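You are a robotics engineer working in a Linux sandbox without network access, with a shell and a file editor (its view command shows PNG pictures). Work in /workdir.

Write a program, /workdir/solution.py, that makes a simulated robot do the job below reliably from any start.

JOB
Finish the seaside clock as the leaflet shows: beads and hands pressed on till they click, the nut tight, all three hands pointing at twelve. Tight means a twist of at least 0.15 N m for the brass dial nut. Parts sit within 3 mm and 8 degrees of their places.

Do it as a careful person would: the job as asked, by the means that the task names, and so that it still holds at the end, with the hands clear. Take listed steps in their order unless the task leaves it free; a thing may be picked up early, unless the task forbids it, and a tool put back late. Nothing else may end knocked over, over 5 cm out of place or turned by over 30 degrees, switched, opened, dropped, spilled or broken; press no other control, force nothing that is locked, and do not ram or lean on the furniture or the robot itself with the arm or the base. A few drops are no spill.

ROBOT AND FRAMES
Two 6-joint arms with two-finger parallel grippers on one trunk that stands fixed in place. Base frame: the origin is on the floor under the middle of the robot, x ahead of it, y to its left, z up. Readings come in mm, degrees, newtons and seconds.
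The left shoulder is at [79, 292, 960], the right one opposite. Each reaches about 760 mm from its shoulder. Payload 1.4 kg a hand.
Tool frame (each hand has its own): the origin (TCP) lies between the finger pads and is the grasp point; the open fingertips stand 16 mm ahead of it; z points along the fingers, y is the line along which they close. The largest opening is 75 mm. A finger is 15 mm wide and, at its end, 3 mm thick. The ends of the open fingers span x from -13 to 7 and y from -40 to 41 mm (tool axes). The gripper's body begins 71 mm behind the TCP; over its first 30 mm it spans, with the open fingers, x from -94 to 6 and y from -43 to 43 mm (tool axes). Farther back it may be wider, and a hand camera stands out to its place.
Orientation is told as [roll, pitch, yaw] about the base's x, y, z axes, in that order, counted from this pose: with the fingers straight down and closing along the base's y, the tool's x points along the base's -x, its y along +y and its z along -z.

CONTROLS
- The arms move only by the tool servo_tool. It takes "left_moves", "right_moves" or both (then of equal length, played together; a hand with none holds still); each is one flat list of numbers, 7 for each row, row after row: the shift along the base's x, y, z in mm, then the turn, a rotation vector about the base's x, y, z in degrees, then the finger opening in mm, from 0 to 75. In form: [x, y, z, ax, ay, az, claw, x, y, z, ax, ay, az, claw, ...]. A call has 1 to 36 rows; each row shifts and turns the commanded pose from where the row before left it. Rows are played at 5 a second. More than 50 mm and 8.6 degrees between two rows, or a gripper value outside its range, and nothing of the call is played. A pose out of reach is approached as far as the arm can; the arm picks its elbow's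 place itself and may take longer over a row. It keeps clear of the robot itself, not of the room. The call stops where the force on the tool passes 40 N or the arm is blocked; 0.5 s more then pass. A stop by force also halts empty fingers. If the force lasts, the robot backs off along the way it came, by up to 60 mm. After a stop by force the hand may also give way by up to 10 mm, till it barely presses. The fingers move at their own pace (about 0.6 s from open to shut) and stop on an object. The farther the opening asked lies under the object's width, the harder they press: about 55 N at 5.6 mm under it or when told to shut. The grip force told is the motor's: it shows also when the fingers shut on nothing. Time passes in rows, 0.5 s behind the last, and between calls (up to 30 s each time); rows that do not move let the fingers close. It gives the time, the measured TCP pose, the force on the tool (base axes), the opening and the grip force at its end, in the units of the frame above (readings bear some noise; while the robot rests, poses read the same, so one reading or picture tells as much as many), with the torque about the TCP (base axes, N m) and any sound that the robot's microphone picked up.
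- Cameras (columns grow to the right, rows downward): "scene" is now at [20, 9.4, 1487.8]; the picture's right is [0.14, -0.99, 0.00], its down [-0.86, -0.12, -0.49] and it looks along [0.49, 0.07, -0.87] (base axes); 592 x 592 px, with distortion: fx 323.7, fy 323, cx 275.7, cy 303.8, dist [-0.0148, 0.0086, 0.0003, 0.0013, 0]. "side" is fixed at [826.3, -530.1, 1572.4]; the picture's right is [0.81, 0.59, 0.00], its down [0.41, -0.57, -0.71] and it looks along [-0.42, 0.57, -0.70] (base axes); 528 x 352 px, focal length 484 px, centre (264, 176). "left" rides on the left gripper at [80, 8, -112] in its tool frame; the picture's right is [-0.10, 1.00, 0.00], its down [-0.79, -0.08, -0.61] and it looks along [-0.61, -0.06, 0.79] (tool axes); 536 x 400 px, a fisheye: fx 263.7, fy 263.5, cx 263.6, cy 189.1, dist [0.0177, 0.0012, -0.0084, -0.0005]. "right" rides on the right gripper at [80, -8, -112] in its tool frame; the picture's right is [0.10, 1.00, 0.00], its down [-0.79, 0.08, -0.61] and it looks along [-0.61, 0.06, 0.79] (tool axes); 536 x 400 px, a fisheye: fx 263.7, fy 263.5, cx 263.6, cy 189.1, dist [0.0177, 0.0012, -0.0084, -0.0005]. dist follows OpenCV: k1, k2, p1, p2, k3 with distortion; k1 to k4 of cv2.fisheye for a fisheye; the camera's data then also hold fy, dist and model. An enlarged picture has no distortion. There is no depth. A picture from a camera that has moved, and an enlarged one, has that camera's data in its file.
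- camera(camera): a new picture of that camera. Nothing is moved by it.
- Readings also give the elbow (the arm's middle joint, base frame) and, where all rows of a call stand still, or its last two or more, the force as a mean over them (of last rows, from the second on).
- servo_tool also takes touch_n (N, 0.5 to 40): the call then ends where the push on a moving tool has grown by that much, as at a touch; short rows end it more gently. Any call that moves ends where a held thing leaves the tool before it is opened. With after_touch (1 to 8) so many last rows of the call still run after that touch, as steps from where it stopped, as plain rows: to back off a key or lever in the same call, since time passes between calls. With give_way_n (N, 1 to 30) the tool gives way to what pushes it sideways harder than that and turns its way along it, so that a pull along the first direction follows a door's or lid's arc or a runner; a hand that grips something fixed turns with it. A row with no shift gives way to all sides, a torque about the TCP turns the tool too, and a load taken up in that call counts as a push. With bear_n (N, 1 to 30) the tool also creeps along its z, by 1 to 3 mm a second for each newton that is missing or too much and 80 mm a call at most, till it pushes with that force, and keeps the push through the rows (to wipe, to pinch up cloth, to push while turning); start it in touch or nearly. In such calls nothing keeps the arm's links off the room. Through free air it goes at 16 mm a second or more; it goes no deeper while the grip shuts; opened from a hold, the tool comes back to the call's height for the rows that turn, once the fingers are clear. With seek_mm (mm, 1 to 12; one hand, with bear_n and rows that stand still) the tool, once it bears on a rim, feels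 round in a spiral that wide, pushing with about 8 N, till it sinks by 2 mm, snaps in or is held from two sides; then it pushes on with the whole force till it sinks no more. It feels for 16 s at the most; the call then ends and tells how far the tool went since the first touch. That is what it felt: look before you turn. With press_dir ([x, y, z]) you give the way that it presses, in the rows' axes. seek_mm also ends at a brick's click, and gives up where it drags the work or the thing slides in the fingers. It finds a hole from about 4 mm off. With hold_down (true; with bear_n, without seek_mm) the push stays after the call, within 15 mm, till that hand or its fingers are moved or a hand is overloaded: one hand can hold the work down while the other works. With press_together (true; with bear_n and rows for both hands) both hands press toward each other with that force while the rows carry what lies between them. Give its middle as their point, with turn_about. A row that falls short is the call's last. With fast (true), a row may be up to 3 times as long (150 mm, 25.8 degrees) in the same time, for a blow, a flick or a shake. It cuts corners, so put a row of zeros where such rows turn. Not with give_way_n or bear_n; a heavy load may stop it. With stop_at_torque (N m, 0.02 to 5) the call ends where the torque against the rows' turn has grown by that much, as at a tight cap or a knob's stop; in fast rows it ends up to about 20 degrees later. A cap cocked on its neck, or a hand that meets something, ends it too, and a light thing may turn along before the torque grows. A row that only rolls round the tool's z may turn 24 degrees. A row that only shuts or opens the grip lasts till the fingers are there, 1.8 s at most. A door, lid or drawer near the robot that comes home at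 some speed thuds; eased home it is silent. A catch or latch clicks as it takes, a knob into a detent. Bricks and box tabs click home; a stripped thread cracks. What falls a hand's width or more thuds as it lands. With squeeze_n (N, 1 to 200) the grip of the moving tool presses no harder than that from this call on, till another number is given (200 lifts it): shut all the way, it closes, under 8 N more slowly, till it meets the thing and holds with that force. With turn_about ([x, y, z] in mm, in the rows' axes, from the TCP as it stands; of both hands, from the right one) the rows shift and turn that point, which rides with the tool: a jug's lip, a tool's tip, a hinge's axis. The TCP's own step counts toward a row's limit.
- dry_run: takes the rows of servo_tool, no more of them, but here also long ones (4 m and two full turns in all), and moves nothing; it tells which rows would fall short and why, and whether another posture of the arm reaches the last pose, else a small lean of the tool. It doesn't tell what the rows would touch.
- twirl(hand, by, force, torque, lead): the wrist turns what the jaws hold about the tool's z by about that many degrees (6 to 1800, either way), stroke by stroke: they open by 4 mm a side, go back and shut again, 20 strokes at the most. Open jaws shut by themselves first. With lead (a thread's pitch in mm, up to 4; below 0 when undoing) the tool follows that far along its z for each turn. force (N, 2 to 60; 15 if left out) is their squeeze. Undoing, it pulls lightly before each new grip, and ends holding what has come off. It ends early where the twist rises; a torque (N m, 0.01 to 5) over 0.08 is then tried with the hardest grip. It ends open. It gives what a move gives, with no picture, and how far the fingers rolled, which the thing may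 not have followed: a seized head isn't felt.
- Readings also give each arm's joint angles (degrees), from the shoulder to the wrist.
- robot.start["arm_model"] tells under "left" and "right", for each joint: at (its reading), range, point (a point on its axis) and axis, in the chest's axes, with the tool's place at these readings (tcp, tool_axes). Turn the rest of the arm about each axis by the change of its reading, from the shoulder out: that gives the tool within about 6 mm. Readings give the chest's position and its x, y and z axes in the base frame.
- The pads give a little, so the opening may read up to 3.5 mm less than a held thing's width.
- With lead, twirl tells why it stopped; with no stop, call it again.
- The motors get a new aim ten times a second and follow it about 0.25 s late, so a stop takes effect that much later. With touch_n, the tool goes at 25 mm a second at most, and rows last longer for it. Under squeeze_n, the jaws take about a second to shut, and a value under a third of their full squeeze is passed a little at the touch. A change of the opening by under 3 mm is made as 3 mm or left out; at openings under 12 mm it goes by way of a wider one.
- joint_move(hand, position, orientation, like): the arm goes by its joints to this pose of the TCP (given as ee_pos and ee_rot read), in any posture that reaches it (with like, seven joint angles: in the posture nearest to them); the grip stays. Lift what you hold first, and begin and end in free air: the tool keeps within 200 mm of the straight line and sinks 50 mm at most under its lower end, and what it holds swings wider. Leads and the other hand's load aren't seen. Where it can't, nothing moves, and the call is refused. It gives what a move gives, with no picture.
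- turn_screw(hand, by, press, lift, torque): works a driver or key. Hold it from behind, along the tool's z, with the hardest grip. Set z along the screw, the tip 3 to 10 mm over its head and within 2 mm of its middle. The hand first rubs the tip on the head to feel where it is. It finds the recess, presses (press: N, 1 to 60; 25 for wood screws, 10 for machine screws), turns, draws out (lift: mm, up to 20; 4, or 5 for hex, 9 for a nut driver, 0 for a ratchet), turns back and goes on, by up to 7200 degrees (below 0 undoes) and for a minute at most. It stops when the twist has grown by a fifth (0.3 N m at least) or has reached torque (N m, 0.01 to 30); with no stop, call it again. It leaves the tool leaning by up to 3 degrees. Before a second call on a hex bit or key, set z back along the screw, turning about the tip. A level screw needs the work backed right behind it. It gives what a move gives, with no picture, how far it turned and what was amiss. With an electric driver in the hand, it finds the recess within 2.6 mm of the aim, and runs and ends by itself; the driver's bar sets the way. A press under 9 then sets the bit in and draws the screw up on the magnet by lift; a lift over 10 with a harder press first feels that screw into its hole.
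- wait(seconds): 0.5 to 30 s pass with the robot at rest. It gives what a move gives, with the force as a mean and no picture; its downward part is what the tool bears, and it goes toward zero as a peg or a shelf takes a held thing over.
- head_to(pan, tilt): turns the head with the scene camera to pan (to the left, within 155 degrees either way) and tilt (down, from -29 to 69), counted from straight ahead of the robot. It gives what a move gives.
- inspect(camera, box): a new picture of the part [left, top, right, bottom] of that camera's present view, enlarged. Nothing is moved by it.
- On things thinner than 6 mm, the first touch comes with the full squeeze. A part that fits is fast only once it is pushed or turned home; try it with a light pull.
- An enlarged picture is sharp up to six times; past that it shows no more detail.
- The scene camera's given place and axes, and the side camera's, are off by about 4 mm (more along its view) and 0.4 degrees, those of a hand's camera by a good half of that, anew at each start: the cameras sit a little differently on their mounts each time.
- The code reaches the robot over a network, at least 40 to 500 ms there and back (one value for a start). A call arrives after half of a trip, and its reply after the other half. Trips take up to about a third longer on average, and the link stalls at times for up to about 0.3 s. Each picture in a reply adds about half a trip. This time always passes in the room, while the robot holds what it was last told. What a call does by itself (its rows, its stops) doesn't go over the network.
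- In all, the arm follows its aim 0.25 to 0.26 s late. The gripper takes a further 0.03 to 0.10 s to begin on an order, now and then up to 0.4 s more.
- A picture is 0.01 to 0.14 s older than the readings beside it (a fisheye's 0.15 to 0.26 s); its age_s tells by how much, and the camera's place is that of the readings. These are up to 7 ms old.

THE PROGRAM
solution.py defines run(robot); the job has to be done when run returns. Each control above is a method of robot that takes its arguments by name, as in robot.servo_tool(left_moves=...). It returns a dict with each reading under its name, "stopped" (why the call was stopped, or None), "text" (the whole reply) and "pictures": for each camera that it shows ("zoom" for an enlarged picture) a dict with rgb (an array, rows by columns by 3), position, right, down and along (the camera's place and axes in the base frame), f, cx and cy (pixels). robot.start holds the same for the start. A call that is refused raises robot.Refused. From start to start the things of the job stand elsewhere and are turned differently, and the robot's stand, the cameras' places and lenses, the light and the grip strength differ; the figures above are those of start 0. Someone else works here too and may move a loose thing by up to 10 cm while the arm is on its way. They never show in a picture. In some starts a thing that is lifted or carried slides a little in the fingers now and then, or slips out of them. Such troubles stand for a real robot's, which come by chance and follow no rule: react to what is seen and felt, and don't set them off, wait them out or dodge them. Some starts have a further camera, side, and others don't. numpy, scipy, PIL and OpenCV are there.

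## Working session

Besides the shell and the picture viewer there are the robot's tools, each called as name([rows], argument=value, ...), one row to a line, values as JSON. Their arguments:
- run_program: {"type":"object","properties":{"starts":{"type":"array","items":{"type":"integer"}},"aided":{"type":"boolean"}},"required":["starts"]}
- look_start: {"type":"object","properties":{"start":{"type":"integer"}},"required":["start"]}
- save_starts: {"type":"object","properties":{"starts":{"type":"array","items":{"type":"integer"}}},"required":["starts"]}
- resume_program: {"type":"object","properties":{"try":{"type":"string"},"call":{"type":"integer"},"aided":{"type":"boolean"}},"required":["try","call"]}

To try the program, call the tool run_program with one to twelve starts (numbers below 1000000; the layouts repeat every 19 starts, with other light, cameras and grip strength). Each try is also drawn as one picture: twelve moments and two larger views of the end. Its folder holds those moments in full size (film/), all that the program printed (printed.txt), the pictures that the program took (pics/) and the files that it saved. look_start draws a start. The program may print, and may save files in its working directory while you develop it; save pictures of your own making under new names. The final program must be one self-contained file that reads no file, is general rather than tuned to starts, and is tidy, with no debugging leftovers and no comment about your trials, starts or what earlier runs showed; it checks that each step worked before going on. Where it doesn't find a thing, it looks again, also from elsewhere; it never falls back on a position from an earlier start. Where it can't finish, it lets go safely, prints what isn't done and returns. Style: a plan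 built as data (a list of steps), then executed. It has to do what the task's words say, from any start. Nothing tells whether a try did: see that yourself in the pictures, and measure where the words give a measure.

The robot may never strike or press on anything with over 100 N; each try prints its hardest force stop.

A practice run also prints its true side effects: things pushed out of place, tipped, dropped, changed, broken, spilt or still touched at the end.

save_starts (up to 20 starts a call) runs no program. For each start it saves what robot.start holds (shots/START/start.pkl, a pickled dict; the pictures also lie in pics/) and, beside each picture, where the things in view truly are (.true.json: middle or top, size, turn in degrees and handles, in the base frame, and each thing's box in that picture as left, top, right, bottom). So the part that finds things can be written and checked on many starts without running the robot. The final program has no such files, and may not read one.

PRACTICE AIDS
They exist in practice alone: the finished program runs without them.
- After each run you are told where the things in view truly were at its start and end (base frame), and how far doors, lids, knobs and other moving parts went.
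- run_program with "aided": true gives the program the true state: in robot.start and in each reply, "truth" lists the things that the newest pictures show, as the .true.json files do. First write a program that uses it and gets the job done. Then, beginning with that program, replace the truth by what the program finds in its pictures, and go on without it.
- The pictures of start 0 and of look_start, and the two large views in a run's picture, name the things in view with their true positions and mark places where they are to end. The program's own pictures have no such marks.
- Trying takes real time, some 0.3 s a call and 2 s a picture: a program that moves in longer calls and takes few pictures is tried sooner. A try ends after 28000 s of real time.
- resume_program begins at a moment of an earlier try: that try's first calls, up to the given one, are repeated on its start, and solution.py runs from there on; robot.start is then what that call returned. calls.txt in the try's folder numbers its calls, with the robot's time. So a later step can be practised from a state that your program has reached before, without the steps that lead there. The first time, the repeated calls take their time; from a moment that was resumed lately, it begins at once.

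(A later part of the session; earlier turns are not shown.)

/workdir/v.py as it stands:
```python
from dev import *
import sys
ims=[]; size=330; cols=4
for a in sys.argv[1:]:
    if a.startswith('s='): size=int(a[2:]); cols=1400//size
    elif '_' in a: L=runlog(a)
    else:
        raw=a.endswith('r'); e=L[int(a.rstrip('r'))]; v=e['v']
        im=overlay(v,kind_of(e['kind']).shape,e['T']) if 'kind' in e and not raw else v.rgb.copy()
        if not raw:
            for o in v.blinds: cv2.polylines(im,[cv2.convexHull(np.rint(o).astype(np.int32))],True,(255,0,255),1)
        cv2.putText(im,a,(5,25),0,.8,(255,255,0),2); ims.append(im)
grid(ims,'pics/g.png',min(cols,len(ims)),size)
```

```bash
cd /workdir && sed -n 376,416p runs/039_start201/log.txt | cut -c1-200; python3 v.py s=300 039_start201 193 194 195 196 197 198 199 200 201 202 203 204 205 206 207
```

```text
===== the collar on the arbor  call 535 t 571.2
find collar s0.95 lean0 hd-38 [387.7 200.4 758. ]
way left cost 1.1 hd -17 tilt 24 pinch None direct 1.3s
 refit 189 0.81 [ 0.  0. -0.  0.  0. -0.] tool [17.9 -0.2 42.2] w 63.7
examine 188 collar s0.95 lean0 hd-38 [387.7 200.4 758. ] -> collar s0.85 lean0 hd-177 [386.9 201.9 758. ]
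refit 190 0.83 [ 0.6 -0.2 -0.6  0.1  0.  -0. ] tool [17.8 -0.2 42.3] w 63.7
correct 0.6
settle True 1 [-0.2 -0.1  0.1] sag -0.1
refit 191 0.62 [ 0.2  0.  -0.5  0.1 -0.  -0. ] tool [ 5.   0.2 18.7] w 44.8
correct 0.3
refit 192 0.59 [-0.  -0.2  0.  -0.   0.1  0.1] tool [ 5.3 -0.  18.1] w 33.2
THREAD call 550
 sight 193 True [-0.6  0.1 -0.6  0.1  0.2 -0.2] 
  refit 194 0.33 [-1.1 -0.4 -4.3 -2.4 -2.9  0. ] tool [ 7.5 -1.1 21.8] w 31.1
 load True [-2.1  0.2 40.6] 
 settle False 4 [ 0.3 -0.7  0.5] sag 0.1
 sight 195 True [ 0.4  0.2  0.1  0.  -0.1 -0. ] 
 settle True 6 [ 0.3 -0.2 -0.2] sag 0.5
 press 3.0 [ 3.3 -3.  -3.5] [0.39, 0.06, 0.7]
 sight 196 True [ 0.9 -0.3  0.4 -0.  -0.  -0. ] 
  refit 197 0.29 [ 0.2  0.1 -0.  -1.3 -1.4 -0. ] tool [ 7.5 -0.9 21.9] w 31.1
 load True [ 4.4 -3.  -3.1] 
 press 0 [ 4.9 -3.6 -3.5] [1.63, -1.66, 0.0]
 settle False 4 [ 1.9 -1.4  2.1] sag 1.5
 sight 198 True [ 0.2  0.1 -0.1  0.   0.   0.1] 
 settle False 10 [ 1.  -0.6  0.2] sag 1.5
 press 3.0 [ 2.3 -1.8 -1.6] [2.03, -1.89, 2.06]
 sight 199 True [ 1.5 -1.3  1.  -0.3 -0.4 -0. ] 
  refit 200 0.28 [-0.  -0.  -0.1 -0.5 -0.3 -0. ] tool [ 7.5 -0.9 21.9] w 31.1
 load True [ 4.1 -2.9 -0.7] 
 press 0 [ 4.6 -3.4 -1.9] [-0.35, 1.2, -0.73]
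 settle False 4 [0.3 0.3 2.7] sag 0.5
 sight 201 True [ 1.6 -1.7 -0.9  0.2  0.1 -0.1] 
 settle True 5 [-0.   0.1  1. ] sag 0.8
 press 3.0 [ 0.  -1.4  6.1] [4.25, -4.6, 3.99]
 sight 202 True [-4.2  3.   1.9 -0.2 -0.3  0.2] DIAL MOVED [-7.6  4.6  0.   0.   0.   0. ]
  refit 203 0.28 [ 0.   0.   0.  -0.6 -0.5 -0. ] tool [ 7.5 -0.9 21.9] w 31.1
 load True [ 3.8 -2.4  8.1] 
 press 0 [ 4.7 -3.1  9.9] [4.67, -4.4, -0.13]
 settle True 2 [-0.2  0.5  1. ] sag 0.4
 sight 204 True [ 1.4 -1.2 -1.4  0.1  0.1  0. ] 
```

View /workdir/pics/g.png

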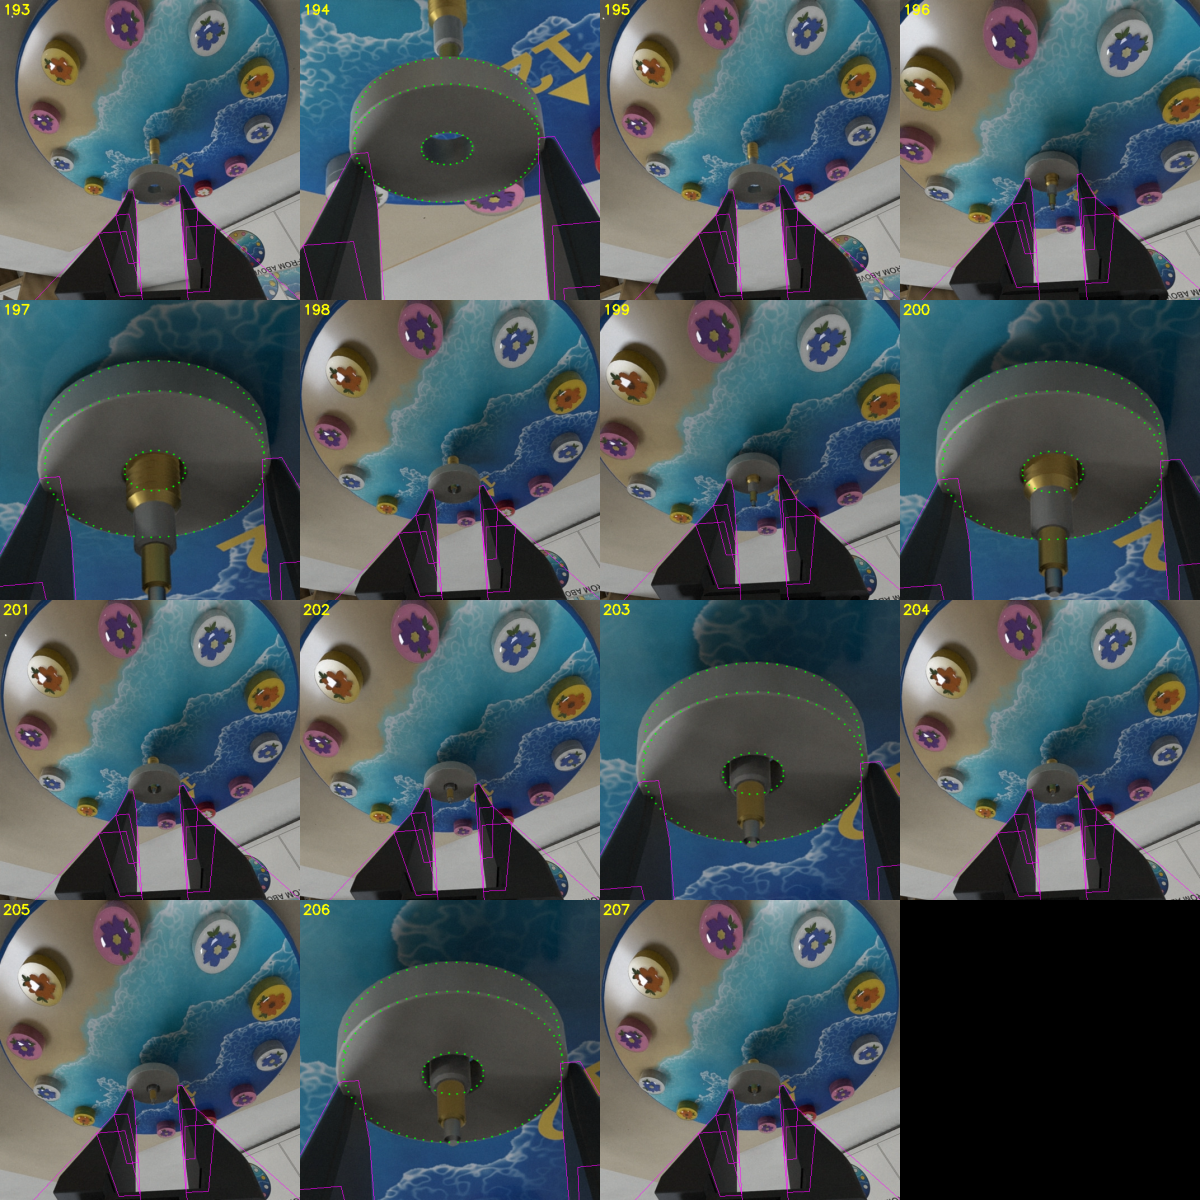

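```bash
cd /workdir && cat src/e_arm.py
```

```text
# ------------------------------------------------------------------- arms

TIP_CORNER = np.array([6.3, 1.5, 15.3])
FINGER_END = np.array([[7, 0, 14.5], [6.5, 0, 15.6], [5.5, 0, 16], [-4, 0, 16], [-5.5, 0, 15.3], [-35, 0, -10]])
# Cuts through a finger: z, x of its back and its thickness.
FINGER_CUTS = np.array([[-71, -90, 35], [-27, -52, 15], [-12, -36, 8], [15.3, -5, 3]])
TRAVEL_Z = 835.0


def finger_cut(z, side, opening, count=2):
    """Points on the inner and outer face of a finger, in the tool's frame."""
    back, thickness = (np.interp(z, FINGER_CUTS[:, 0], column) for column in FINGER_CUTS.T[1:])
    return [(x, side * (opening / 2 + y), z) for x in np.linspace(back, 6.5, count) for y in (0, thickness)]


def tool_heading(hand, T):
    """The heading of a tool pose, counted so that it does not jump within the wrist's range."""
    outward = radial(hand, T[:3, 3])[0]
    return outward + wrap(heading_of(T[:3, 1]) - 90 - outward)


def tool_tilt(axes):
    return float(np.degrees(np.arcsin(-axes[2, 0])))


def aloft(T):
    """A tool pose, raised to the height of travel; near the robot's base also moved away from that."""
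    return shifted(T, (UP + [np.interp(T[0, 3], [230, 290], [0.6, 0]), 0, 0]) * max(TRAVEL_Z - T[2, 3], 0))


def jacobian(hand, q, point):
    """mm and degrees that a tool point moves for each degree of each joint."""
    frames = chain(hand, q)
    at = apply(frames[-1], point)
    axes = [F[:3, :3] @ a for F, a in zip(frames, JOINT_AXES)]
    return np.array([np.r_[np.radians(np.cross(a, at - F[:3, 3])), a] for a, F in zip(axes, frames)]).T


class Link:
    """The robot, its newest readings and what it has heard."""

    def __init__(self, robot):
        self.robot, self.readings, self.heard = robot, robot.start, ""
        self.lenses = {name: View(p) for name, p in robot.start["pictures"].items()}

    def call(self, control, **arguments):
        try:
            reply = getattr(self.robot, control)(**arguments)
        except self.robot.Refused as refusal:
            raise Stopped(f"{control} was refused: {refusal}") from refusal
        self.heard += reply.get("heard") or ""
        if control == "servo_tool":
            self.readings = reply
        return reply

    def wide(self, camera):
        return View(self.call("camera", camera=camera)["pictures"][camera])

    def enlarge(self, camera, T, point, radius):
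        """An enlarged picture of a ball round a point, from a camera whose pose is T."""
        lens = self.lenses[camera]
        h, w = lens.rgb.shape[:2]
        half = np.clip(lens.f[0] * np.arctan(radius / np.linalg.norm(point - T[:3, 3])), 30, 135)
        u, v = np.clip(lens.project(point, T), half, [w - half, h - half])
        box = [int(u - half), int(v - half), int(u + half), int(v + half)]
        return View(self.call("inspect", camera=camera, box=box)["pictures"]["zoom"])


class Arm:
    """One arm: where it truly is, learnt from pictures of the dial, and how to get it somewhere."""

    PLAY = np.array([0.2, 0.03, 0.0, 0.0, 0.05, 0.05])
    STICTION = np.array([0.18, 0.7, 0.3, 0.18, 0.25, 0.25])
    STIFFNESS = np.array([80.0, 80.0, 80.0, 10.0, 10.0, 10.0])
    # how finely a commanded pose is followed, in mm and degrees
    GRAIN = np.array([0.4, 0.4, 0.4, 0.15, 0.15, 0.15])
    # joint offsets, shift of the foot, shift and turn of the hand, sag of the shoulder
    SPREAD = np.array([2.0] * 6 + [10.0, 10.0, 4.0] + [2.0] * 3 + [0.3] * 3 + [0.5])
    # doubt about a pose sighted on the dial, before and after that may have been nudged
    SIGHTED = np.array([0.7, 0.7, 0.7, 0.15, 0.15, 0.15])
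    WITH_DRIFT = np.array([3.0, 3.0, 0.7, 0.15, 0.15, 0.7])

    def __init__(self, link, hand):
        self.link, self.hand = link, hand
        self.q = joints_for(hand, self._read())[0]
        self.links, self.lead, self.stiction = self.q.copy(), np.zeros(6), self.STICTION.copy()
        self.mount = inverse(self._read()) @ link.lenses[hand].T
        self.claw = min(self.opening, 75.0)
        self.errors, self.sightings, self.last_miss = np.zeros(len(self.SPREAD)), [], None
        self.sag, self.failed_poses = np.zeros(6), []

    def reading(self, name):
        return self.link.readings[f"{self.hand}_{name}"]

    def _read(self):
        R = Rotation.from_euler("xyz", self.reading("ee_rot"), degrees=True).as_matrix()
        return pose(self.reading("ee_pos"), R @ TOOL_DOWN)

    def _model(self, q, errors):
        sag = np.array([0, errors[15] * np.sin(np.radians(q[1])), 0, 0, 0, 0])
        T = forward(self.hand, q + errors[:6] + sag) @ pose(errors[9:12], turn(errors[12:15]))
        return shifted(T, errors[6:9])

    def tool_at(self, q):
        T = self._model(q, self.errors)
        if self.last_miss is None:
            return T
        where, miss = self.last_miss
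        return stepped(T, miss * np.exp(-np.sum((T[:3, 3] - where) ** 2) / 150.0 ** 2))

    @property
    def tool(self):
        return self.tool_at(self.links)

    @property
    def camera(self):
        return self.tool @ self.mount

    @property
    def opening(self):
        return self.reading("grip_width")

    def joints_to(self, goal, rounds=4):
        """The joint readings at which the tool truly has this pose, and the spare length of the arm."""
        aim = goal
        for _ in range(rounds):
            q = joints_for(self.hand, aim)[0]
            aim = (goal @ inverse(self.tool_at(q))) @ forward(self.hand, q)
        return joints_for(self.hand, aim)

    def learn(self, T, doubt):
        """Take in a true pose of the tool."""
        def misfit(errors):
            rows = [difference(seen, self._model(q, errors)) / scale for q, seen, scale in self.sightings]
            return np.concatenate(rows + [errors / self.SPREAD])

        if all(np.abs(self.links - q).max() > 8 for q, _, _ in self.sightings):
            self.sightings.append((self.links.copy(), T, doubt))
            self.errors = least_squares(misfit, self.errors, loss="soft_l1", x_scale=self.SPREAD, max_nfev=6).x
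        self.last_miss = T[:3, 3], difference(T, self._model(self.links, self.errors))

    def correct(self, shift):
        """Take in that the tool is by so much beside where it was thought to be."""
        T = shifted(self.tool, shift)
        self.last_miss = T[:3, 3], difference(T, self._model(self.links, self.errors))

    def look(self, point, radius):
        view = self.link.enlarge(self.hand, self.camera, point, radius)
        view.T = self.camera
        for side in (-1, 1):
            cuts = [view.project(finger_cut(z, side, self.opening), self.mount) for z in FINGER_CUTS[:, 0]]
            view.blinds += [np.vstack(pair) for pair in zip(cuts, cuts[1:])]
        return view

    def sight(self, dial, settled=True):
        """Find the hand's true pose from the dial's print; once the arm is known, a wide miss is the dial's move."""
        camera = dial.locate(self.look(dial.centre, DIAL_RADIUS + 15))
        if camera is None:
            return False
        on_dial = inverse(dial.T) @ camera @ inverse(self.mount)
        told = self._model(self.links, self.errors) @ inverse(on_dial)
        drift = difference(told, dial.T)
        if settled and (np.hypot(*drift[:2]) > 8 or abs(drift[5]) > 2):
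            dial.T = stepped(dial.T, drift * [1, 1, 0, 0, 0, 1])
        self.learn(dial.T @ on_dial, self.WITH_DRIFT if settled else self.SIGHTED)
        return True

    def _tip_ray(self, view, side, opening):
        """The line of sight, in the tool's frame, that grazes a fingertip."""
        Z, Y = np.meshgrid(np.arange(28, -4, -0.1), side * (opening / 2 + np.arange(-9, 14, 0.1)), indexing="ij")
        grid = np.stack([np.full(Z.shape, TIP_CORNER[0]), Y, Z], -1)
        shade = blur(view.sample(grid, T=self.mount).max(-1), 1.5)
        limit = (np.percentile(shade[-40:], 15) + np.median(shade[:80])) / 2
        labels, _ = ndimage.label(ndimage.binary_opening(shade < limit, iterations=3))
        finger = labels == np.argmax(np.bincount(labels[-1], minlength=2)[1:]) + 1
        rows = np.flatnonzero(finger.any(1))
        if len(rows) < 20:
            return None
        return unit(grid[rows[0], int(round(np.flatnonzero(finger[rows[12]]).mean()))] - self.mount[:3, 3])

    def measure_mount(self):
        """Find where the camera sits relative to the fingertips."""
        rays, tips = [], []
        for claw in (72, 20, 60, 35, 66, 46):
            opening = self.grip(claw, rows=3)
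            view = self.look(apply(self.tool, [5, 0, 12]), opening / 2 + 16)
            for side in (-1, 1):
                ray = self._tip_ray(view, side, opening)
                if ray is not None:
                    rays.append(ray)
                    tips.append(TIP_CORNER * [1, side, 1] + [0, side * opening / 2, 0])
            if len(rays) >= 6:
                fit = least_squares(lambda eye: np.cross(rays, tips - eye).ravel(), self.mount[:3, 3],
                                    loss="cauchy", f_scale=0.2)
                if np.sum(np.linalg.norm(fit.fun.reshape(-1, 3), axis=1) < 0.3) >= 5:
                    self.mount[:3, 3] = fit.x
                    return
        raise Trouble(f"the {self.hand} camera does not show the fingertips")

    # Motion. The command leads the motors by their stiction or load, and the motors lead the links by their play.

    def follow(self):
        """Take in the newest readings; gives how far the motors went."""
        q = joints_for(self.hand, self._read())[0]
        moved, self.q = q - self.q, q
        self.links = np.clip(self.links, q - self.PLAY, q + self.PLAY)
        return moved

    def _send(self, legs, speed, rest=1, **options):
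        """Change the joints' command leg by leg; the last leg is a straight line of the tool."""
        command, steps = self.q + self.lead, []
        for leg in legs:
            first, command = forward(self.hand, command), command + leg
            whole = difference(forward(self.hand, command), first)
            count = int(np.ceil(max(np.linalg.norm(whole[:3]) / speed, np.linalg.norm(whole[3:]) / 6.0, 1e-3)))
            steps += [whole / count] * count
        steps += [np.zeros(6)] * rest
        self.lead = self.lead + np.sum(legs, 0)
        for k in range(0, len(steps), 36):
            rows = [float(x) for step in steps[k:k + 36] for x in (*step, self.claw)]
            reply = self.link.call("servo_tool", **{f"{self.hand}_moves": rows}, **options)
            self.lead = self.lead - self.follow()
            stop = reply["stopped"] or next((key for key in reply if "out of reach" in key), None)
            if stop:
                self.lead = np.zeros(6)
                if "left the tool" in stop:
                    raise Trouble(f"the part slipped from the {self.hand} hand")
                raise Stopped(f"the {self.hand} arm was stopped: {stop}")

    def drive(self, change, speed=30.0, touching=False, **options):
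        """Turn the links by so much, and keep the other joints still."""
        way, before = np.sign(change), self.q
        play = way * self.PLAY - (self.q - self.links)
        way_of_motor = np.where(way == 0, np.sign(play) * (np.abs(play) > 0.12), way)
        take_up = play * (way_of_motor != 0) + way_of_motor * self.stiction - self.lead
        reversed_ = way_of_motor * self.lead < -0.3 * self.stiction
        self._send([take_up + change] if np.abs(change).max() < 3 else [take_up, change], speed, **options)
        if touching:
            return
        stirred = (way_of_motor == 0) & (np.abs(self.q - before) > 0.25)
        way_of_motor = np.where(stirred, np.sign(self.q - before), way_of_motor)
        excess = (self.lead - way_of_motor * self.stiction) * (way_of_motor != 0)
        if np.abs(change).max() > 5:
            self.lead = np.clip(self.lead - excess, -self.stiction, self.stiction)
        else:
            wider = np.clip(self.stiction + 0.12 * way_of_motor * excess * reversed_,
                            0.5 * self.STICTION, 2.0 * self.STICTION)
            self.lead = self.lead - 0.6 * excess + way_of_motor * (wider - self.stiction)
            self.stiction, self.sag = wider, self.sag + 0.6 * excess

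    def move(self, goal, **options):
        change = self.joints_to(goal)[0] - self.links
        self.drive(np.where(np.abs(change) > 0.1, change, 0.0), **options)

    def load_lead(self, q, point, force):
        """How far the command has to lead the joints for a push straight down at a tool point."""
        return np.degrees(-np.degrees(jacobian(self.hand, q, point)[2]) / 1000 * force / self.STIFFNESS)

    def trace(self, poses, point=np.zeros(3), force=0.0, speed=30.0, **options):
        """Lead the tool through a row of poses in one go, pushing down at a tool point all the while."""
        links, command, legs = self.links, self.q + self.lead, []
        slack = command - links - self.load_lead(links, point, force)
        for T in poses:
            goal = self.joints_to(T)[0]
            slack = np.where(np.abs(goal - links) > 0.1, np.sign(goal - links) * (self.PLAY + self.stiction), slack)
            links = goal
            legs.append(links + slack + self.load_lead(links, point, force) - command)
            command = command + legs[-1]
        self._send(legs, speed, **options)
        if not force:
            self.lead = np.clip(slack, -self.stiction, self.stiction)

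    def _route(self, *goals, higher=0.0):
        """Poses that lead up, across and down through the goals and that the robot says it can follow, or None."""
        ends = [shifted(aloft(T), higher * UP) for T in (self.tool, goals[0])]
        across = [aloft(self.tool_at(q)) for q in np.linspace(*(self.joints_to(T)[0] for T in ends), 4)[1:-1]]
        for detour in (np.zeros(3), [30, 0, 10], [60, 0, 50]):
            route = [ends[0], *(shifted(T, detour) for T in across), ends[1], *goals]
            aims = [forward(self.hand, q) for q in [self.q + self.lead] + [self.joints_to(T)[0] for T in route]]
            rows = [float(x) for a, b in zip(aims, aims[1:]) for x in (*difference(b, a), self.claw)]
            if "fall short" not in self.link.call("dry_run", **{f"{self.hand}_moves": rows})["text"]:
                return route
        self.failed_poses.append(goals[-1])
        return None

    def can_travel(self, *goals):
        return self._route(*goals) is not None

    def travel(self, goal, higher=0.0):
        route = self._route(goal, higher=higher)
        if route is None:
            raise Trouble(f"the {self.hand} arm finds no way")
        try:
            self.trace(route)
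        except Stopped:
            self.failed_poses.append(goal)
            raise

    def sinking(self, point):
        """How a tool point moves for each mm that the shoulder alone lowers it, and the degrees that this takes."""
        way = jacobian(self.hand, self.links, point)[:3, 1]
        return way / -way[2], 1 / -way[2]

    def settle(self, goal, point, within=0.4, height=0.6, slant=-UP, tries=10):
        """Bring a tool point near its place in the goal pose, stirring as few joints as will do.

        Tells whether it got there. An arm that something holds up goes slack rather than push ever harder.
        """
        W = np.diag(1 / np.array([within, within, height, 1.5, 1.5, 1.5]))
        W[:2, 2] = slant[:2] / within
        sag, jitter = self.sag, np.linalg.pinv(jacobian(self.hand, self.links, np.zeros(3))) * self.GRAIN
        for attempt in range(tries + 1):
            now = self.tool
            miss = W @ np.r_[apply(goal, point) - apply(now, point), difference(goal, now)[3:]]
            if max(np.hypot(*miss[:2]), abs(miss[2]), np.linalg.norm(miss[3:])) < 1 + 0.05 * attempt:
                return True
            if np.any(np.abs(self.sag - sag) > self.STICTION + np.clip(5 * np.linalg.norm(jitter, axis=1), 1, 2.5)):
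                self.lead, self.sag = self.lead + self.sag - sag, sag
                self.press(point, 0)
                return False
            if attempt == tries:
                return False
            J, best = W @ jacobian(self.hand, self.links, point), (np.inf,)
            doubt = np.c_[jitter, np.diag(0.03 + 0.1 * self.stiction + 0.5 * self.PLAY)]
            for mask in range(1, 64):
                used = [j for j in range(6) if mask >> j & 1]
                change = np.zeros(6)
                change[used] = np.linalg.solve(J[:, used].T @ J[:, used] + 0.1 * np.eye(len(used)), J[:, used].T @ miss)
                cost = np.sum((miss - J @ change) ** 2) + np.sum((J[:, used] @ doubt[used]) ** 2)
                if cost < best[0]:
                    best = cost, change
            self.drive(best[1], speed=10.0)

    def sink(self, point, depth):
        """Lower a tool point with the shoulder alone, onto whatever lies under it."""
        self.drive(np.eye(6)[1] * self.sinking(point)[1] * depth, speed=2.5, touching=True)

    def press(self, point, force, rest=2):
        """Push straight down at a tool point that already bears on something; no force lets the arm go slack."""
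        lead = self.load_lead(self.links, point, force)
        lead += np.sign(lead) * self.stiction * (np.abs(lead) > 0.1)
        self._send([lead - self.lead], 15.0, rest)

    def grip(self, opening, rows=1, **options):
        """Set the fingers; gives the opening that they reach."""
        self.claw = float(opening)
        self._send([], 1.0, rows, **options)
        return self.opening
```

```bash
cd /workdir && cat src/x_exp.py; echo -----; cat exp_run.py; ls exp_*.py; echo ----; cat src/g_plan.py
```

```text
# ---- dev logging
import pickle,time,traceback,json
np.set_printoptions(suppress=True,linewidth=220,precision=1)
LOG=[];OUT=open('log.txt','w');J=[None];NC=[0];DEPTH=[0];CAP=[2600]
def say(*a): print(' '*DEPTH[0]+' '.join(str(x) for x in a),file=OUT,flush=True)
def keep(tag,v,**k):
    LOG.append(dict(tag=tag,n=NC[0],view=dict(v.__dict__,rgb=cv2.imencode('.jpg',np.ascontiguousarray(v.rgb),[1,93,cv2.IMWRITE_JPEG_SAMPLING_FACTOR,cv2.IMWRITE_JPEG_SAMPLING_FACTOR_444])[1]),**k))
def dump():
    for k in range(0,len(LOG),250): pickle.dump(LOG[k:k+250],open('log%d.pkl'%(k//250),'wb'))
def ps(p):
    if p is None: return 'None'
    return '%s s%.2f lean%.0f hd%.0f %s'%(p.kind.name,p.score,lean_of(p),heading_of(p.T[:3,2] if p.kind.shape.round else p.T[:3,0]),p.T[:3,3])
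def hook(cls,name,after=None,before=None):
    f=getattr(cls,name) if cls else globals()[name]
    def g(*a,**k):
        b=before(*a,**k) if before else None
        DEPTH[0]+=1
        try: r=f(*a,**k)
        finally: DEPTH[0]-=1
        try:
            if after: after(r,b,*a,**k)
        except RuntimeError: raise
        except Exception: say('HOOKERR',name,traceback.format_exc()[-200:])
        return r
    if cls: setattr(cls,name,g)
    else: globals()[name]=g
def _call(r,b,link,c,**k):
    NC[0]+=1
    if NC[0]>CAP[0]: raise RuntimeError('cap')
    if r.get('heard'): say('HEARD',r['heard'])
    if r.get('stopped'): say('STOPPED',r['stopped'])
hook(Link,'call',_call)
hook(Arm,'look',lambda r,b,a,*x:keep('look',r,tool=a.tool,hand=a.hand))
hook(Job,'scene_view',lambda r,b,j,p,rad:keep('tile',r,P=p,frame=j.bench.frame,dial=j.dial.T))
hook(Arm,'sight',lambda r,b,a,d,*x,**k:say('sight',len(LOG)-1,r,difference(a.tool,b[0]),'' if d.T is b[1] else 'DIAL MOVED %s'%difference(d.T,b[1])),lambda a,d,*x,**k:(a.tool,d.T))
hook(Arm,'settle',lambda r,b,a,g,p,**k:say('settle',r,NC[0]-b[0],apply(a.tool,p)-apply(g,p),'HELD UP' if a.sag is b[1] and not r else 'sag %.1f'%np.max(np.abs(a.sag-b[1])-a.STICTION)),lambda a,*x,**k:(NC[0],a.sag))
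def _refit(r,b,j,p,doubt,reach):
    for e in LOG[b:]: e.update(kind=r.kind.name,T=r.T,T0=p.T)
    say('refit',b,'%.2f'%r.score,difference(r.T,p.T),'tool',(inverse(j.arm.tool)@r.T)[:3,3],'w',j.arm.opening)
hook(Job,'refit',_refit,lambda *a:len(LOG))
def _exam(r,b,j,p):
    LOG[b].update(kind=(r or p).kind.name,T=(r or p).T,T0=p.T,frame=j.bench.frame,dial=j.dial.T); say('examine',b,ps(p),'->',ps(r))
hook(Job,'examine',_exam,lambda *a:len(LOG))
def _press(r,b,a,p,F,**k):
    j=J[0]; say('press',F,apply(inverse(j.dial.T),apply(a.tool,p))-j.step.post.foot,a.link.readings.get(a.hand+'_mean force'))
hook(Arm,'press',_press)
hook(Job,'on_post',lambda r,b,j,s:say('on_post',None if r is None else difference(inverse(j.dial.T)@r.T,s.pose)))
hook(Job,'find',lambda r,b,j,s:say('find',ps(r)))
hook(Bench,'note',lambda r,b,be,parts,eye,sure=False:say('note',' '.join('%s%.2f%s'%(p.kind.name[0],p.score,'' if lean_of(p)<10 else '/%d'%lean_of(p)) for p in be.loose)) if len(parts)!=1 else 0)
hook(None,'way_to_fetch',lambda r,b,*a:say('way NONE') if r[1] is None else say('way',r[0].arm.hand,'cost %.1f'%r[0].cost,'hd %.0f tilt %d pinch %s'%tuple(r[0].grip),'direct' if r[0].goal is not None else 'RELAY to '+r[1].hand,'%.1fs'%(time.process_time()-b)),lambda *a:time.process_time())
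for n in ('put_down','thread','drag','screw','recover','peer_at'):
    if hasattr(Job,n): hook(Job,n,None,lambda j,*a,n=n:say(n.upper(),'call',NC[0]))
def state(j,k):
    st=dict(k=k,arms=[{x:y for x,y in a.__dict__.items() if x!='link'} for a in j.arms],arm=j.arms.index(j.arm) if j.arm else None,dial=j.dial.T,scene=j.scene,err=j.scene_error,frame=j.bench.frame,
      loose=[(KINDS.index(p.kind),p.T,p.score) for p in j.bench.loose],fitted=[(KINDS.index(p.kind),p.T,p.score) for p in j.bench.fitted])
    pickle.dump(st,open('state%d.pkl'%NC[0],'wb'))
hook(Arm,'correct',lambda r,b,a,sh:say('correct',sh[2].round(1)) if sh[2] else 0)
hook(Job,'calibrate',lambda r,b,j:say('errors',j.arm.hand,j.arm.errors,'dial',j.dial.centre))
SIGHTS=[]
hook(Arm,'learn',lambda r,b,a,T,d:(SIGHTS.append((a.hand,a.links.copy(),T,a.lead.copy())),pickle.dump(SIGHTS,open('sights.pkl','wb'))))
-----

def _logged(name):
    f=getattr(Job,name)
    def g(j,*a):
        J[0]=j
        if name=='carry_out': j.step=a[0]; say('=====',a[0],'AGAIN' if a[1] else '','call',NC[0],'t',j.link.readings['time_s'])
        try: return f(j,*a)
        except Trouble as e:
            say('TROUBLE',name,str(e)[:150],'| call',NC[0],'pic',len(LOG)-1,'|',' '.join(x.name for x in traceback.extract_tb(e.__traceback__) if x.name!='g')); raise
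    setattr(Job,name,g)
for n in ('prepare','carry_out','recover'): _logged(n)
def _off(r,b,j,p,span):
    if not p.kind.shape.round:
        LOG[-1].update(kind=p.kind.name,T=r.T,T0=p.T,dial=j.dial.T); say('blade',len(LOG)-1,'held' if j.load else 'FINAL','off12 %.1f'%wrap(heading_of(r.T[:,0])-j.dial.heading),'in tool %.1f'%np.degrees(np.arcsin(as_held(r,j.arm.tool).T[1,0])),'change',difference(r.T,p.T)[3:])
hook(Job,'with_blade',_off)
hook(Job,'check_load',lambda r,b,j,**k:say('load',r,difference(inverse(j.dial.T)@j.carried.T,j.step.pose)[:3],'' if j.load.kind.shape.round else '%.1f'%wrap(heading_of(j.carried.T[:,0])-j.dial.heading)))
hook(None,'way_to_rest',lambda r,b,a,be,l,t:say('rest %.1f'%r.cost,r.grip and 'hd %.0f tilt %d lean %.0f'%(*r.grip[:2],angle_between(r.grip.axes@l.T[:3,2],UP)),r.goal))
hook(None,'way_to_drag',lambda r,b,*a:say('dragway %.1f'%r.cost,r.grip))
hook(Job,'stroke',lambda r,b,*a:say('twist',r) if r else 0)
_run=run
def run(robot):
  try: _run(robot)
  except Exception: say(traceback.format_exc()); print('CRASH',traceback.format_exc()[-200:])
  finally: say('END call',NC[0],'cpu %.0f'%time.process_time()); dump()
exp_ab.py
exp_drop.py
exp_hands.py
exp_near.py
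exp_noise.py
exp_reach.py
exp_run.py
----


# ------------------------------------------------------------------ grasps

Way = namedtuple("Way", "cost arm grip goal")
NO_WAY = Way(np.inf, None, None, None)
TILTS = range(-36, 45, 4)
FINGER_ROOM = 12.0


def cheapest(ways):
    return min(ways, key=lambda way: way.cost, default=NO_WAY)


def as_held(part, tool):
    return part._replace(T=inverse(tool) @ part.T)


def behind(part, pull):
    return middle_of(part) - (part.kind.shape.radius + 5) * unit(pull)


class Grip(namedtuple("Grip", "heading tilt pinch", defaults=[None])):
    """How the fingers meet a part. In a tight place they pinch it with their corners, from deep (0) to barely (1)."""

    @property
    def axes(self):
        return attitude(self.heading, self.tilt)

    @property
    def point(self):
        """The point of the fingers' ends that goes beside the part's middle."""
        return np.array([np.clip(1 + self.tilt / 7.5, -3, 5) if self.pinch is None else -4, 0, 16])

    def is_full(self, part):
        return self.pinch is None and lies_flat(part)

    def width(self, part):
        return np.ptp(apply(part.T, part.kind.shape.hub.hull) @ self.axes[:, 1])

    def on(self, part):
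        """The tool's pose on a part."""
        shape, axes, point = part.kind.shape.hub, self.axes, self.point
        by_faces = abs(axes[:, 1] @ part.T[:3, 2]) > 0.7
        highest = shape.radius / 2 if by_faces else abs(part.T[2, 2]) * shape.height / 2 - 2.3
        over_blade = not part.kind.shape.round and abs(axes[:, 1] @ part.T[:3, 0]) > 0.8
        tips = np.interp(max(self.pinch or 0, 0.7 * over_blade), [0, 1], [-0.45 * shape.drop(part.T[:3, :3]), highest])
        return pinned(middle_of(part) + UP * (tips - ((FINGER_END - point) @ axes[2]).min()), point, axes)


class Rake(namedtuple("Rake", "heading tilt pull floor")):
    """How the tips of the shut fingers come down on the floor behind a part, to draw it along by the given pull."""

    @property
    def point(self):
        return FINGER_END[np.argmin(FINGER_END[:-1] @ attitude(0, self.tilt)[2])] * [min(abs(self.tilt) / 8, 1), 1, 1]

    def on(self, part):
        spot = np.r_[behind(part, self.pull)[:2], self.floor + 3]
        return pinned(spot, self.point, attitude(self.heading, self.tilt))


@lru_cache
def tool_outline(width):
    """Points on the tool, both open and shut on this width, and the room that each of them needs."""
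    fingers = [point for z in (15.3, 13, 10, 6, 0, -8, -16, -27, -45, -71) for side in (-1, 1)
               for opening in (width, width + FINGER_ROOM) for point in finger_cut(z, side, opening, 4)]
    body = [(x, y, z) for x in (-94, -44, 6) for y in (-80, 0, 80) for z in (-75, -110)]
    camera = np.vstack([circle(8), circle(8)[:, [0, 2, 1]]]) * 22 + [80, 0, -112]
    wrist = np.vstack([circle(6) * 40 + [-44, 0, z] for z in (-170, -250)])
    points = np.vstack([fingers, body, camera, wrist])
    return points, np.interp(points[:, 2], [-71, 5], [6.0, 0.5])


def strain(arm, bench, T, width, target=None):
    """What speaks against a tool pose; infinite where it is out of reach or the tool would touch something."""
    if joints_for(arm.hand, T)[1] < -15:
        return np.inf
    cost = ((tool_tilt(T) - 12) / 20) ** 2
    for goal in (aloft(T), T):
        q, spare = arm.joints_to(goal, 1)
        room = min((q - JOINT_LOW).min(), (JOINT_HIGH - q).min())
        if spare < 3 or room < 3:
            return np.inf
        cost += (16 / spare) ** 2 + (5 / room) ** 2 + (q[5] / 90) ** 2 + (q[4] / 40) ** 2
    points, needs = tool_outline(round(width))
    gap = np.min([bench.clearance(apply(T, points), apply(T, [0, 0, 16]) if target is None else target),
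                  clearance(bench.base, apply(T, points)),
                  clearance(ROBOT_BASE, apply(forward(arm.hand, q), points))] / needs)
    cost += sum(30 * np.exp(-np.sum((difference(T, old) / [20, 20, 60, 8, 8, 8]) ** 2)) for old in arm.failed_poses)
    return cost + 3 / gap ** 2 if gap > 1 else np.inf


def headings_for(arm, point, step=15):
    return radial(arm.hand, point)[0] + step * np.arange(-(105 // step), 105 // step + 1)


def grip_headings(arm, part, tilt):
    """The headings in which the fingers can close on a part, each with what speaks against it."""
    if not part.kind.shape.round:
        offsets = [offset for offset in (0, -5, 5, -10, 10, -20, 20, -32, 32, -45, 45)
                   if abs(offset) <= max(20 + tilt, 20) and abs(part.T[2, 1]) < 0.25]
        return [(heading_of(part.T[:3, 0]) + side + offset, min((offset / 4) ** 2, 6 + abs(offset) / 9) + side / 180)
                for side in (0, 180) for offset in offsets + [70, 90, 110] * (lean_of(part) < FLAT)]
    if lies_flat(part):
        return [(heading, 0.0) for heading in headings_for(arm, middle_of(part))]
    sides = (0, 180, 90, 270) if abs(lean_of(part) - 90) < FLAT else (0, 180)
    return [(heading_of(part.T[:3, 2]) + side + offset, (offset / 6) ** 2)
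            for side in sides for offset in (-20, -10, 0, 10, 20)]


def ways_to_take(arm, bench, part, pinch=None):
    """The grips in which an arm can take a part; of those that hold it alike, only the best."""
    ways = []
    for tilt in TILTS:
        grips = [(Grip(heading, tilt, pinch), cost) for heading, cost in grip_headings(arm, part, tilt)]
        found = [Way(cost + strain(arm, bench, grip.on(part), grip.width(part)), arm, grip, None)
                 for grip, cost in grips]
        ways += [cheapest(found)] if part.kind.shape.round and lies_flat(part) else found
    return [way for way in ways if way.cost < np.inf]


def way_to_reach(arms, bench, part):
    """The best grip on a part that is in its place on the dial."""
    way = cheapest(way for arm in arms for way in ways_to_take(arm, bench, part))
    if way.cost == np.inf:
        raise Trouble(f"the place of the {part.kind.name} is out of reach")
    return way


def way_to_seat(arm, bench, load, step):
    """The best way to put a held part on its post; the goal is the part's pose in the dial's frame.

    A blade has to show between the fingers, for a hand cannot be turned once it has clicked.
    """
    seat = bench.dial.T @ step.pose
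    spins = [0.0] if abs(load.T[1, 0]) < 0.3 else []
    if load.kind.shape.round:
        spins = headings_for(arm, seat[:3, 3]) - tool_heading(arm.hand, seat @ inverse(load.T))
    ways = []
    for spin in spins:
        goal = step.pose @ pose([0, 0, 0], turn([0, 0, spin]))
        T = shifted(bench.dial.T @ goal @ inverse(load.T), 3 * UP)
        ways.append(Way(strain(arm, bench, T, 2 * load.kind.shape.radius), arm, None, goal))
    return cheapest(ways)


def awkwardness(part):
    """What speaks against letting go of a part as it is held. A hand set on the tip of its blade tips over."""
    lean = lean_of(part)
    halfway = 32 + (lean - 90) ** 2 / 20 if part.kind.shape.round else np.interp(lean, [60, 82, 90], [15, 35, 99])
    return min((lean / 8) ** 2, halfway, 60 + ((180 - lean) / 8) ** 2)


def resting(load, axes, spot):
    """The tool's pose with these axes at which its load, or else the fingers, just reach down to a spot."""
    T = pinned(spot, middle_of(load), axes)
    lowest = min(apply(T @ load.T, load.kind.shape.hull)[:, 2].min(), apply(T, FINGER_END)[:, 2].min() - 1.5)
    return shifted(T, UP * (spot[2] - lowest))


def rest_tilts(load):
    """The tilts of the tool at which a held part can be let go, each after what speaks against it; best first."""
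    tilts = TILTS if load.kind.shape.round else range(-60, 65, 4)
    return sorted((awkwardness(load._replace(T=pose(UP, attitude(0, tilt)) @ load.T)), tilt) for tilt in tilts)


def way_to_rest(arm, bench, load, taker):
    """How and at which free spot an arm had best put its load down for the taker."""
    def bother(spot):
        return (sum(((radial(one.hand, spot)[1] - 330) / 60) ** 2 for one in (arm, taker))
                + (max(340 - spot[0], 0) / 40) ** 2 + level_distance(spot, arm.tool[:3, 3]) / 200)

    def hindrance(T):
        """A blade needs room too, and had best point as it will on the dial."""
        if shape.round:
            return 0.0
        room = bench.room(np.linspace(*apply(T, shape.blade[[0, -1]]), 8), bench.dial.centre).min()
        return (wrap(heading_of(T[:, 0]) - bench.dial.heading) / 50) ** 2 + (25 / max(room, 1)) ** 4

    shape, spots, best = load.kind.shape, [], NO_WAY
    for spot in sorted(bench.free_spots(shape.radius + (18 if shape.round else 30)), key=bother):
        if len(spots) < 6 and all(level_distance(spot, other) > 40 for other in spots):
            spots.append(spot)
    for (cost, tilt), spot in itertools.product(rest_tilts(load), spots):
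        cost += bother(spot)
        for heading in headings_for(arm, spot, 21) if cost < best.cost else ():
            T = resting(load, attitude(heading, tilt), spot)
            total = cost + hindrance(T @ load.T) + strain(arm, bench, T, 2 * shape.radius)
            best = cheapest([best, Way(total, arm, Grip(heading, tilt), spot)])
    return best


def way_to_fetch(arms, bench, part, step, relay_cost):
    """How to take a part, and the arm that is to have it next. A way with no goal means: lay it down better first."""
    ideal = way_to_reach(arms, bench, part._replace(T=bench.dial.T @ step.pose))
    for pinch in (None, 0, 0.5, 1):
        takes = sorted((way for arm in arms for way in ways_to_take(arm, bench, part, pinch)), key=lambda way: way.cost)
        if takes:
            break
    if not takes:
        return NO_WAY, None
    direct = NO_WAY
    for take in takes if lean_of(part) < FLAT and pinch is None else ():
        if take.cost + ideal.cost < direct.cost:
            seating = way_to_seat(take.arm, bench, as_held(part, take.grip.on(part)), step)
            direct = cheapest([direct, take._replace(cost=take.cost + seating.cost, goal=seating.goal)])
    if direct.cost < takes[0].cost + ideal.cost + relay_cost:
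        return direct, direct.arm
    way = cheapest(take._replace(cost=take.cost + rest_tilts(as_held(part, take.grip.on(part)))[0][0])
                   for take in takes)
    return way, ideal.arm if lean_of(part) < FLAT else way.arm


def way_to_drag(arms, bench, part):
    """How to draw a part into the open, so that it comes to lie flat; never toward the table's edge."""
    def promise(pull):
        return (bench.room(middle + np.outer([0.15, 0.4, 0.8], pull), middle).mean() + 0.4 * pull @ downhill
                + 0.3 * min(middle[0] + pull[0], 260))

    middle, downhill, ways = middle_of(part), part.T[:3, 2] * np.sign(part.T[2, 2] - 0.2), []
    pulls = [pull for pull in 32 * circle(18) if bench.inland(middle + pull) > min(bench.inland(middle), 25)]
    for rank, pull in enumerate(sorted(pulls, key=promise, reverse=True)[:5]):
        for arm, side, tilt in itertools.product(arms, (60, 90, 120, 180, 240, 270, 300), TILTS):
            rake = Rake(heading_of(pull) + side, tilt, pull, bench.ground(behind(part, pull)))
            cost = rank + 2 * level(side)[0] ** 2 + strain(arm, bench, rake.on(part), 0, middle)
            ways.append(Way(cost, arm, rake, None))
    return cheapest(ways)


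def widest_stroke(arms, bench, part):
    """The grip from which a seated part can be turned farthest clockwise; the goal is that angle."""
    ways = []
    for arm, tilt in itertools.product(arms, range(0, 41, 5)):
        outward, half = radial(arm.hand, middle_of(part))[0], 0
        while half < 80 and all(strain(arm, bench, Grip(outward + side * (half + 10), tilt).on(part),
                                       2 * part.kind.shape.radius) < 4.5 for side in (-1, 1)):
            half += 10
        if half:
            ways.append(Way(tilt - half, arm, Grip(outward + half, tilt), 2 * half))
    if not ways:
        raise Trouble(f"the {part.kind.name} is out of reach")
    return cheapest(ways)
```

```bash
cd /workdir && grep -n "def nearest_along_sight" -A14 src/*.py; grep -n "def at_height" -A8 src/*.py; sed -n 1,45p src/d_parts.py; sed -n 510,632p runs/039_start201/log.txt | grep -v "settle\|refit\|sight" | cut -c1-150 | head -70
```

```text
src/d_parts.py:72:def nearest_along_sight(T, eye, guess, doubt):
src/d_parts.py-73-    """T, moved along the line of sight to where it strays least from a guess."""
src/d_parts.py-74-    ray = unit(T[:3, 3] - eye)
src/d_parts.py-75-    miss, along = np.array([T[:3, 3] - guess[:3, 3], ray]) / np.diag(doubt)[:3]
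src/d_parts.py-76-    return shifted(T, -ray * (miss @ along) / (along @ along))
src/d_parts.py-77-
src/d_parts.py-78-
src/d_parts.py-79-class Finder:
src/d_parts.py-80-    """Tells which parts an enlarged picture shows, and how they lie on the ground under them."""
src/d_parts.py-81-
src/d_parts.py-82-    def __init__(self, view, point, ground, density=3, expected_axis=UP):
src/d_parts.py-83-        self.view, self.point, self.ground, self.expected_axis = view, point, ground, expected_axis
src/d_parts.py-84-        self.edges = Edges(view, point, density)
src/d_parts.py-85-
src/d_parts.py-86-    def _rest(self, shape, T):
src/d_parts.py:66:def at_height(T, local, eye, z):
src/d_parts.py-67-    """T, moved along the line of sight till its local point has this height."""
src/d_parts.py-68-    point = apply(T, local)
src/d_parts.py-69-    return shifted(T, (point - eye) * (z - point[2]) / (point[2] - eye[2]))
src/d_parts.py-70-
src/d_parts.py-71-
src/d_parts.py-72-def nearest_along_sight(T, eye, guess, doubt):
src/d_parts.py-73-    """T, moved along the line of sight to where it strays least from a guess."""
src/d_parts.py-74-    ray = unit(T[:3, 3] - eye)


# ------------------------------------------------------------------- parts

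Kind = namedtuple("Kind", "name shape colour flower")
Part = namedtuple("Part", "kind T score")

BEAD = Shape(8.96, 8.65, 3.0, through=False, seam=5.3, dome=2.4)
RED = Kind("red bead", BEAD, (195, 48, 48), (225, 220, 210))
YELLOW = Kind("yellow bead", BEAD, (215, 180, 45), (215, 110, 42))
PINK = Kind("pink bead", BEAD, (215, 125, 165), (110, 60, 150))
WHITE = Kind("white bead", BEAD, (220, 218, 214), (75, 110, 200))
COLLAR = Kind("collar", Shape(16.9, 6.0, 4.7), (220, 218, 214), None)
NUT = Kind("nut", Shape(12.03, 8.0, 4.3), (175, 138, 60), None)
HOUR = Kind("hour hand", Shape(7.33, 5.8, 3.5, blade=[(7, 3.1), (32, 4.45), (46.3, 0.5)]), (52, 51, 53), None)
MINUTE = Kind("minute hand", Shape(6.87, 5.8, 2.5, blade=[(7, 2.35), (45, 3.35), (66, 0.5)]), (52, 51, 53), None)
SECOND = Kind("second hand", Shape(6.48, 6.9, 1.7, through=False, seam=3.9, chamfer=0.9,
                                   blade=[(6, 0.9), (46, 1.3), (67.5, 0.5)]), (185, 42, 42), None)
KINDS = (RED, YELLOW, PINK, WHITE, COLLAR, NUT, HOUR, MINUTE, SECOND)

LEANING = [turn(level(heading) * lean) for lean, headings in (
    (25, range(0, 360, 45)), (52, range(0, 360, 24)), (90, range(0, 180, 10))) for heading in headings]
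WARMTH = unit([1, 0, -1])
SURE, LIKELY, SHOWS = 0.55, 0.33, 0.22
FLAT = 12.0


def middle_of(part):
    return apply(part.T, part.kind.shape.middle)


def lean_of(part):
    return angle_between(part.T[:3, 2], UP)


def lies_flat(part):
    return not FLAT < lean_of(part) < 180 - FLAT


def alike(part, other):
    """Whether two parts lie the same way."""
    axes = (2,) if part.kind.shape.round else (0, 2)
    return lies_flat(part) == lies_flat(other) and all(angle_between(part.T[:3, k], other.T[:3, k]) < 20 for k in axes)


===== the nut on the arbor  call 812 t 895.3
find nut s0.76 lean0 hd-39 [317.7 172.5 751. ]
way left cost 0.4 hd -26 tilt 16 pinch None direct 1.5s
examine 254 nut s0.76 lean0 hd-39 [317.7 172.5 751. ] -> nut s0.57 lean0 hd-171 [314.9 173.4 751. ]
correct 1.4
correct -0.3
THREAD call 825
 load True [-1.7  2.8 31.7] 
 press 3.0 [ 0.4 -0.6  8.5] [-0.15, 0.84, 3.25]
 load True [ 1.1 -0.9 -1.3] 
 press 0 [ 1.8 -1.5 10.4] [0.08, 0.4, -0.22]
SCREW call 838
 on_post [0.  0.  0.  0.5 0.7 0. ]
 on_post [ 0.2  0.2 -0.7 -0.5 -0.5  0. ]
  press 10.0 [-1.  -0.2  7.4] [0.01, -0.17, 11.06]
  press 0 [-0.5 -1.   8. ] [5.33, 3.27, 1.24]
 on_post [ 0.2  0.2 -0.7 -0.5 -0.7  0. ]
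  press 10.0 [-0.9  0.2  7.9] [-1.29, -0.95, 10.21]
  press 0 [ 0.1 -0.5  8.5] [-6.18, -3.71, -0.25]
 on_post [ 0.1  0.1 -1.1 -0.8 -0.4  0. ]
  press 10.0 [-0.8  0.1  7.9] [0.55, 0.61, 11.86]
  press 0 [-0.2 -1.2  8.1] [-2.02, -1.4, 0.85]
 on_post [ 0.1  0.1 -1.4 -0.8 -0.4  0. ]
  press 10.0 [-0.6 -0.1  7. ] [1.39, 1.4, 11.5]
  press 0 [-0.9 -1.3  7.2] [-6.9, -3.93, -0.23]
 on_post [ 0.1  0.1 -1.8 -0.6 -0.8  0. ]
  press 10.0 [-0.6  0.4  7.6] [1.63, 2.21, 11.96]
  press 0 [-0.4 -1.3  8.1] [2.03, 1.78, 0.65]
 on_post [ 0.1  0.1 -2.2 -0.7 -0.7  0. ]
  press 10.0 [-0.7 -0.   6.5] [-2.28, -1.45, 10.81]
  press 0 [-0.  -1.1  6.8] [-4.59, -2.34, 0.05]
 on_post [ 0.1  0.1 -2.6 -0.7 -0.8  0. ]
  press 10.0 [-0.5  0.1  6.2] [-1.32, -1.23, 10.9]
  press 0 [-0.2 -1.8  6.9] [4.42, 2.67, 0.54]
 on_post [ 0.2  0.1 -2.9 -0.6 -0.8  0. ]
  press 10.0 [-0.5  0.1  6.3] [1.31, 1.9, 11.61]
  press 0 [-0.5 -1.3  6.6] [-5.68, -2.9, -0.39]
 on_post [ 0.1  0.1 -3.2 -0.5 -0.7 -0. ]
  press 10.0 [-0.6  0.1  5.3] [-1.79, -1.43, 10.97]
  press 0 [-1.2 -1.7  5.5] [-1.3, -0.07, -0.03]
 on_post [ 0.   0.  -3.5 -0.7 -0.4 -0. ]
  press 10.0 [-0.5  0.1  5.3] [0.02, 0.3, 12.12]
  press 0 [-0.1 -1.1  5.8] [1.11, 0.41, 1.15]
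 on_post [ 0.1  0.1 -3.9 -0.6 -0.6 -0. ]
  press 10.0 [-0.8  0.3  4.7] [0.29, 0.34, 10.89]
  press 0 [-0.9 -1.9  5.2] [-1.01, -0.37, -0.08]
 on_post [ 0.1  0.1 -4.2 -0.7 -0.4 -0. ]
  press 10.0 [-0.6  0.2  5. ] [-1.89, -1.74, 10.61]
  press 0 [ 0.2 -1.4  5.6] [-6.56, -3.53, 0.0]
 on_post [ 0.1  0.  -4.2 -0.5 -0.3 -0. ]
  press 10.0 [-0.6 -0.2  3.9] [-2.25, -1.9, 10.7]
  press 0 [-0.2 -2.3  4.3] [-4.51, -2.59, -0.2]
 on_post [ 0.1  0.  -4.6 -0.5 -0.3 -0. ]
  press 10.0 [-0.7 -0.2  3.6] [-1.63, -1.67, 10.57]
  STOPPED stopped in row 9 (right hand): the torque grew by the amount asked; the commanded pose is now the measured one
  press 10.0 [ 0.7 -0.6  2.8] [-1.08, -0.4, 11.7]
  press 0 [ 0.7 -0.5  4.2] [-5.64, -2.96, 0.3]
 twist 0.37
 on_post [ 0.   0.  -4.9 -0.   0.9  0. ]
on_post [-0.   0.  -4.9 -0.   0.8  0. ]
===== the hour hand on the arbor  call 1028 t 1349.5
find hour hand s0.68 lean0 hd-11 [485.7 208.1 759. ]
```

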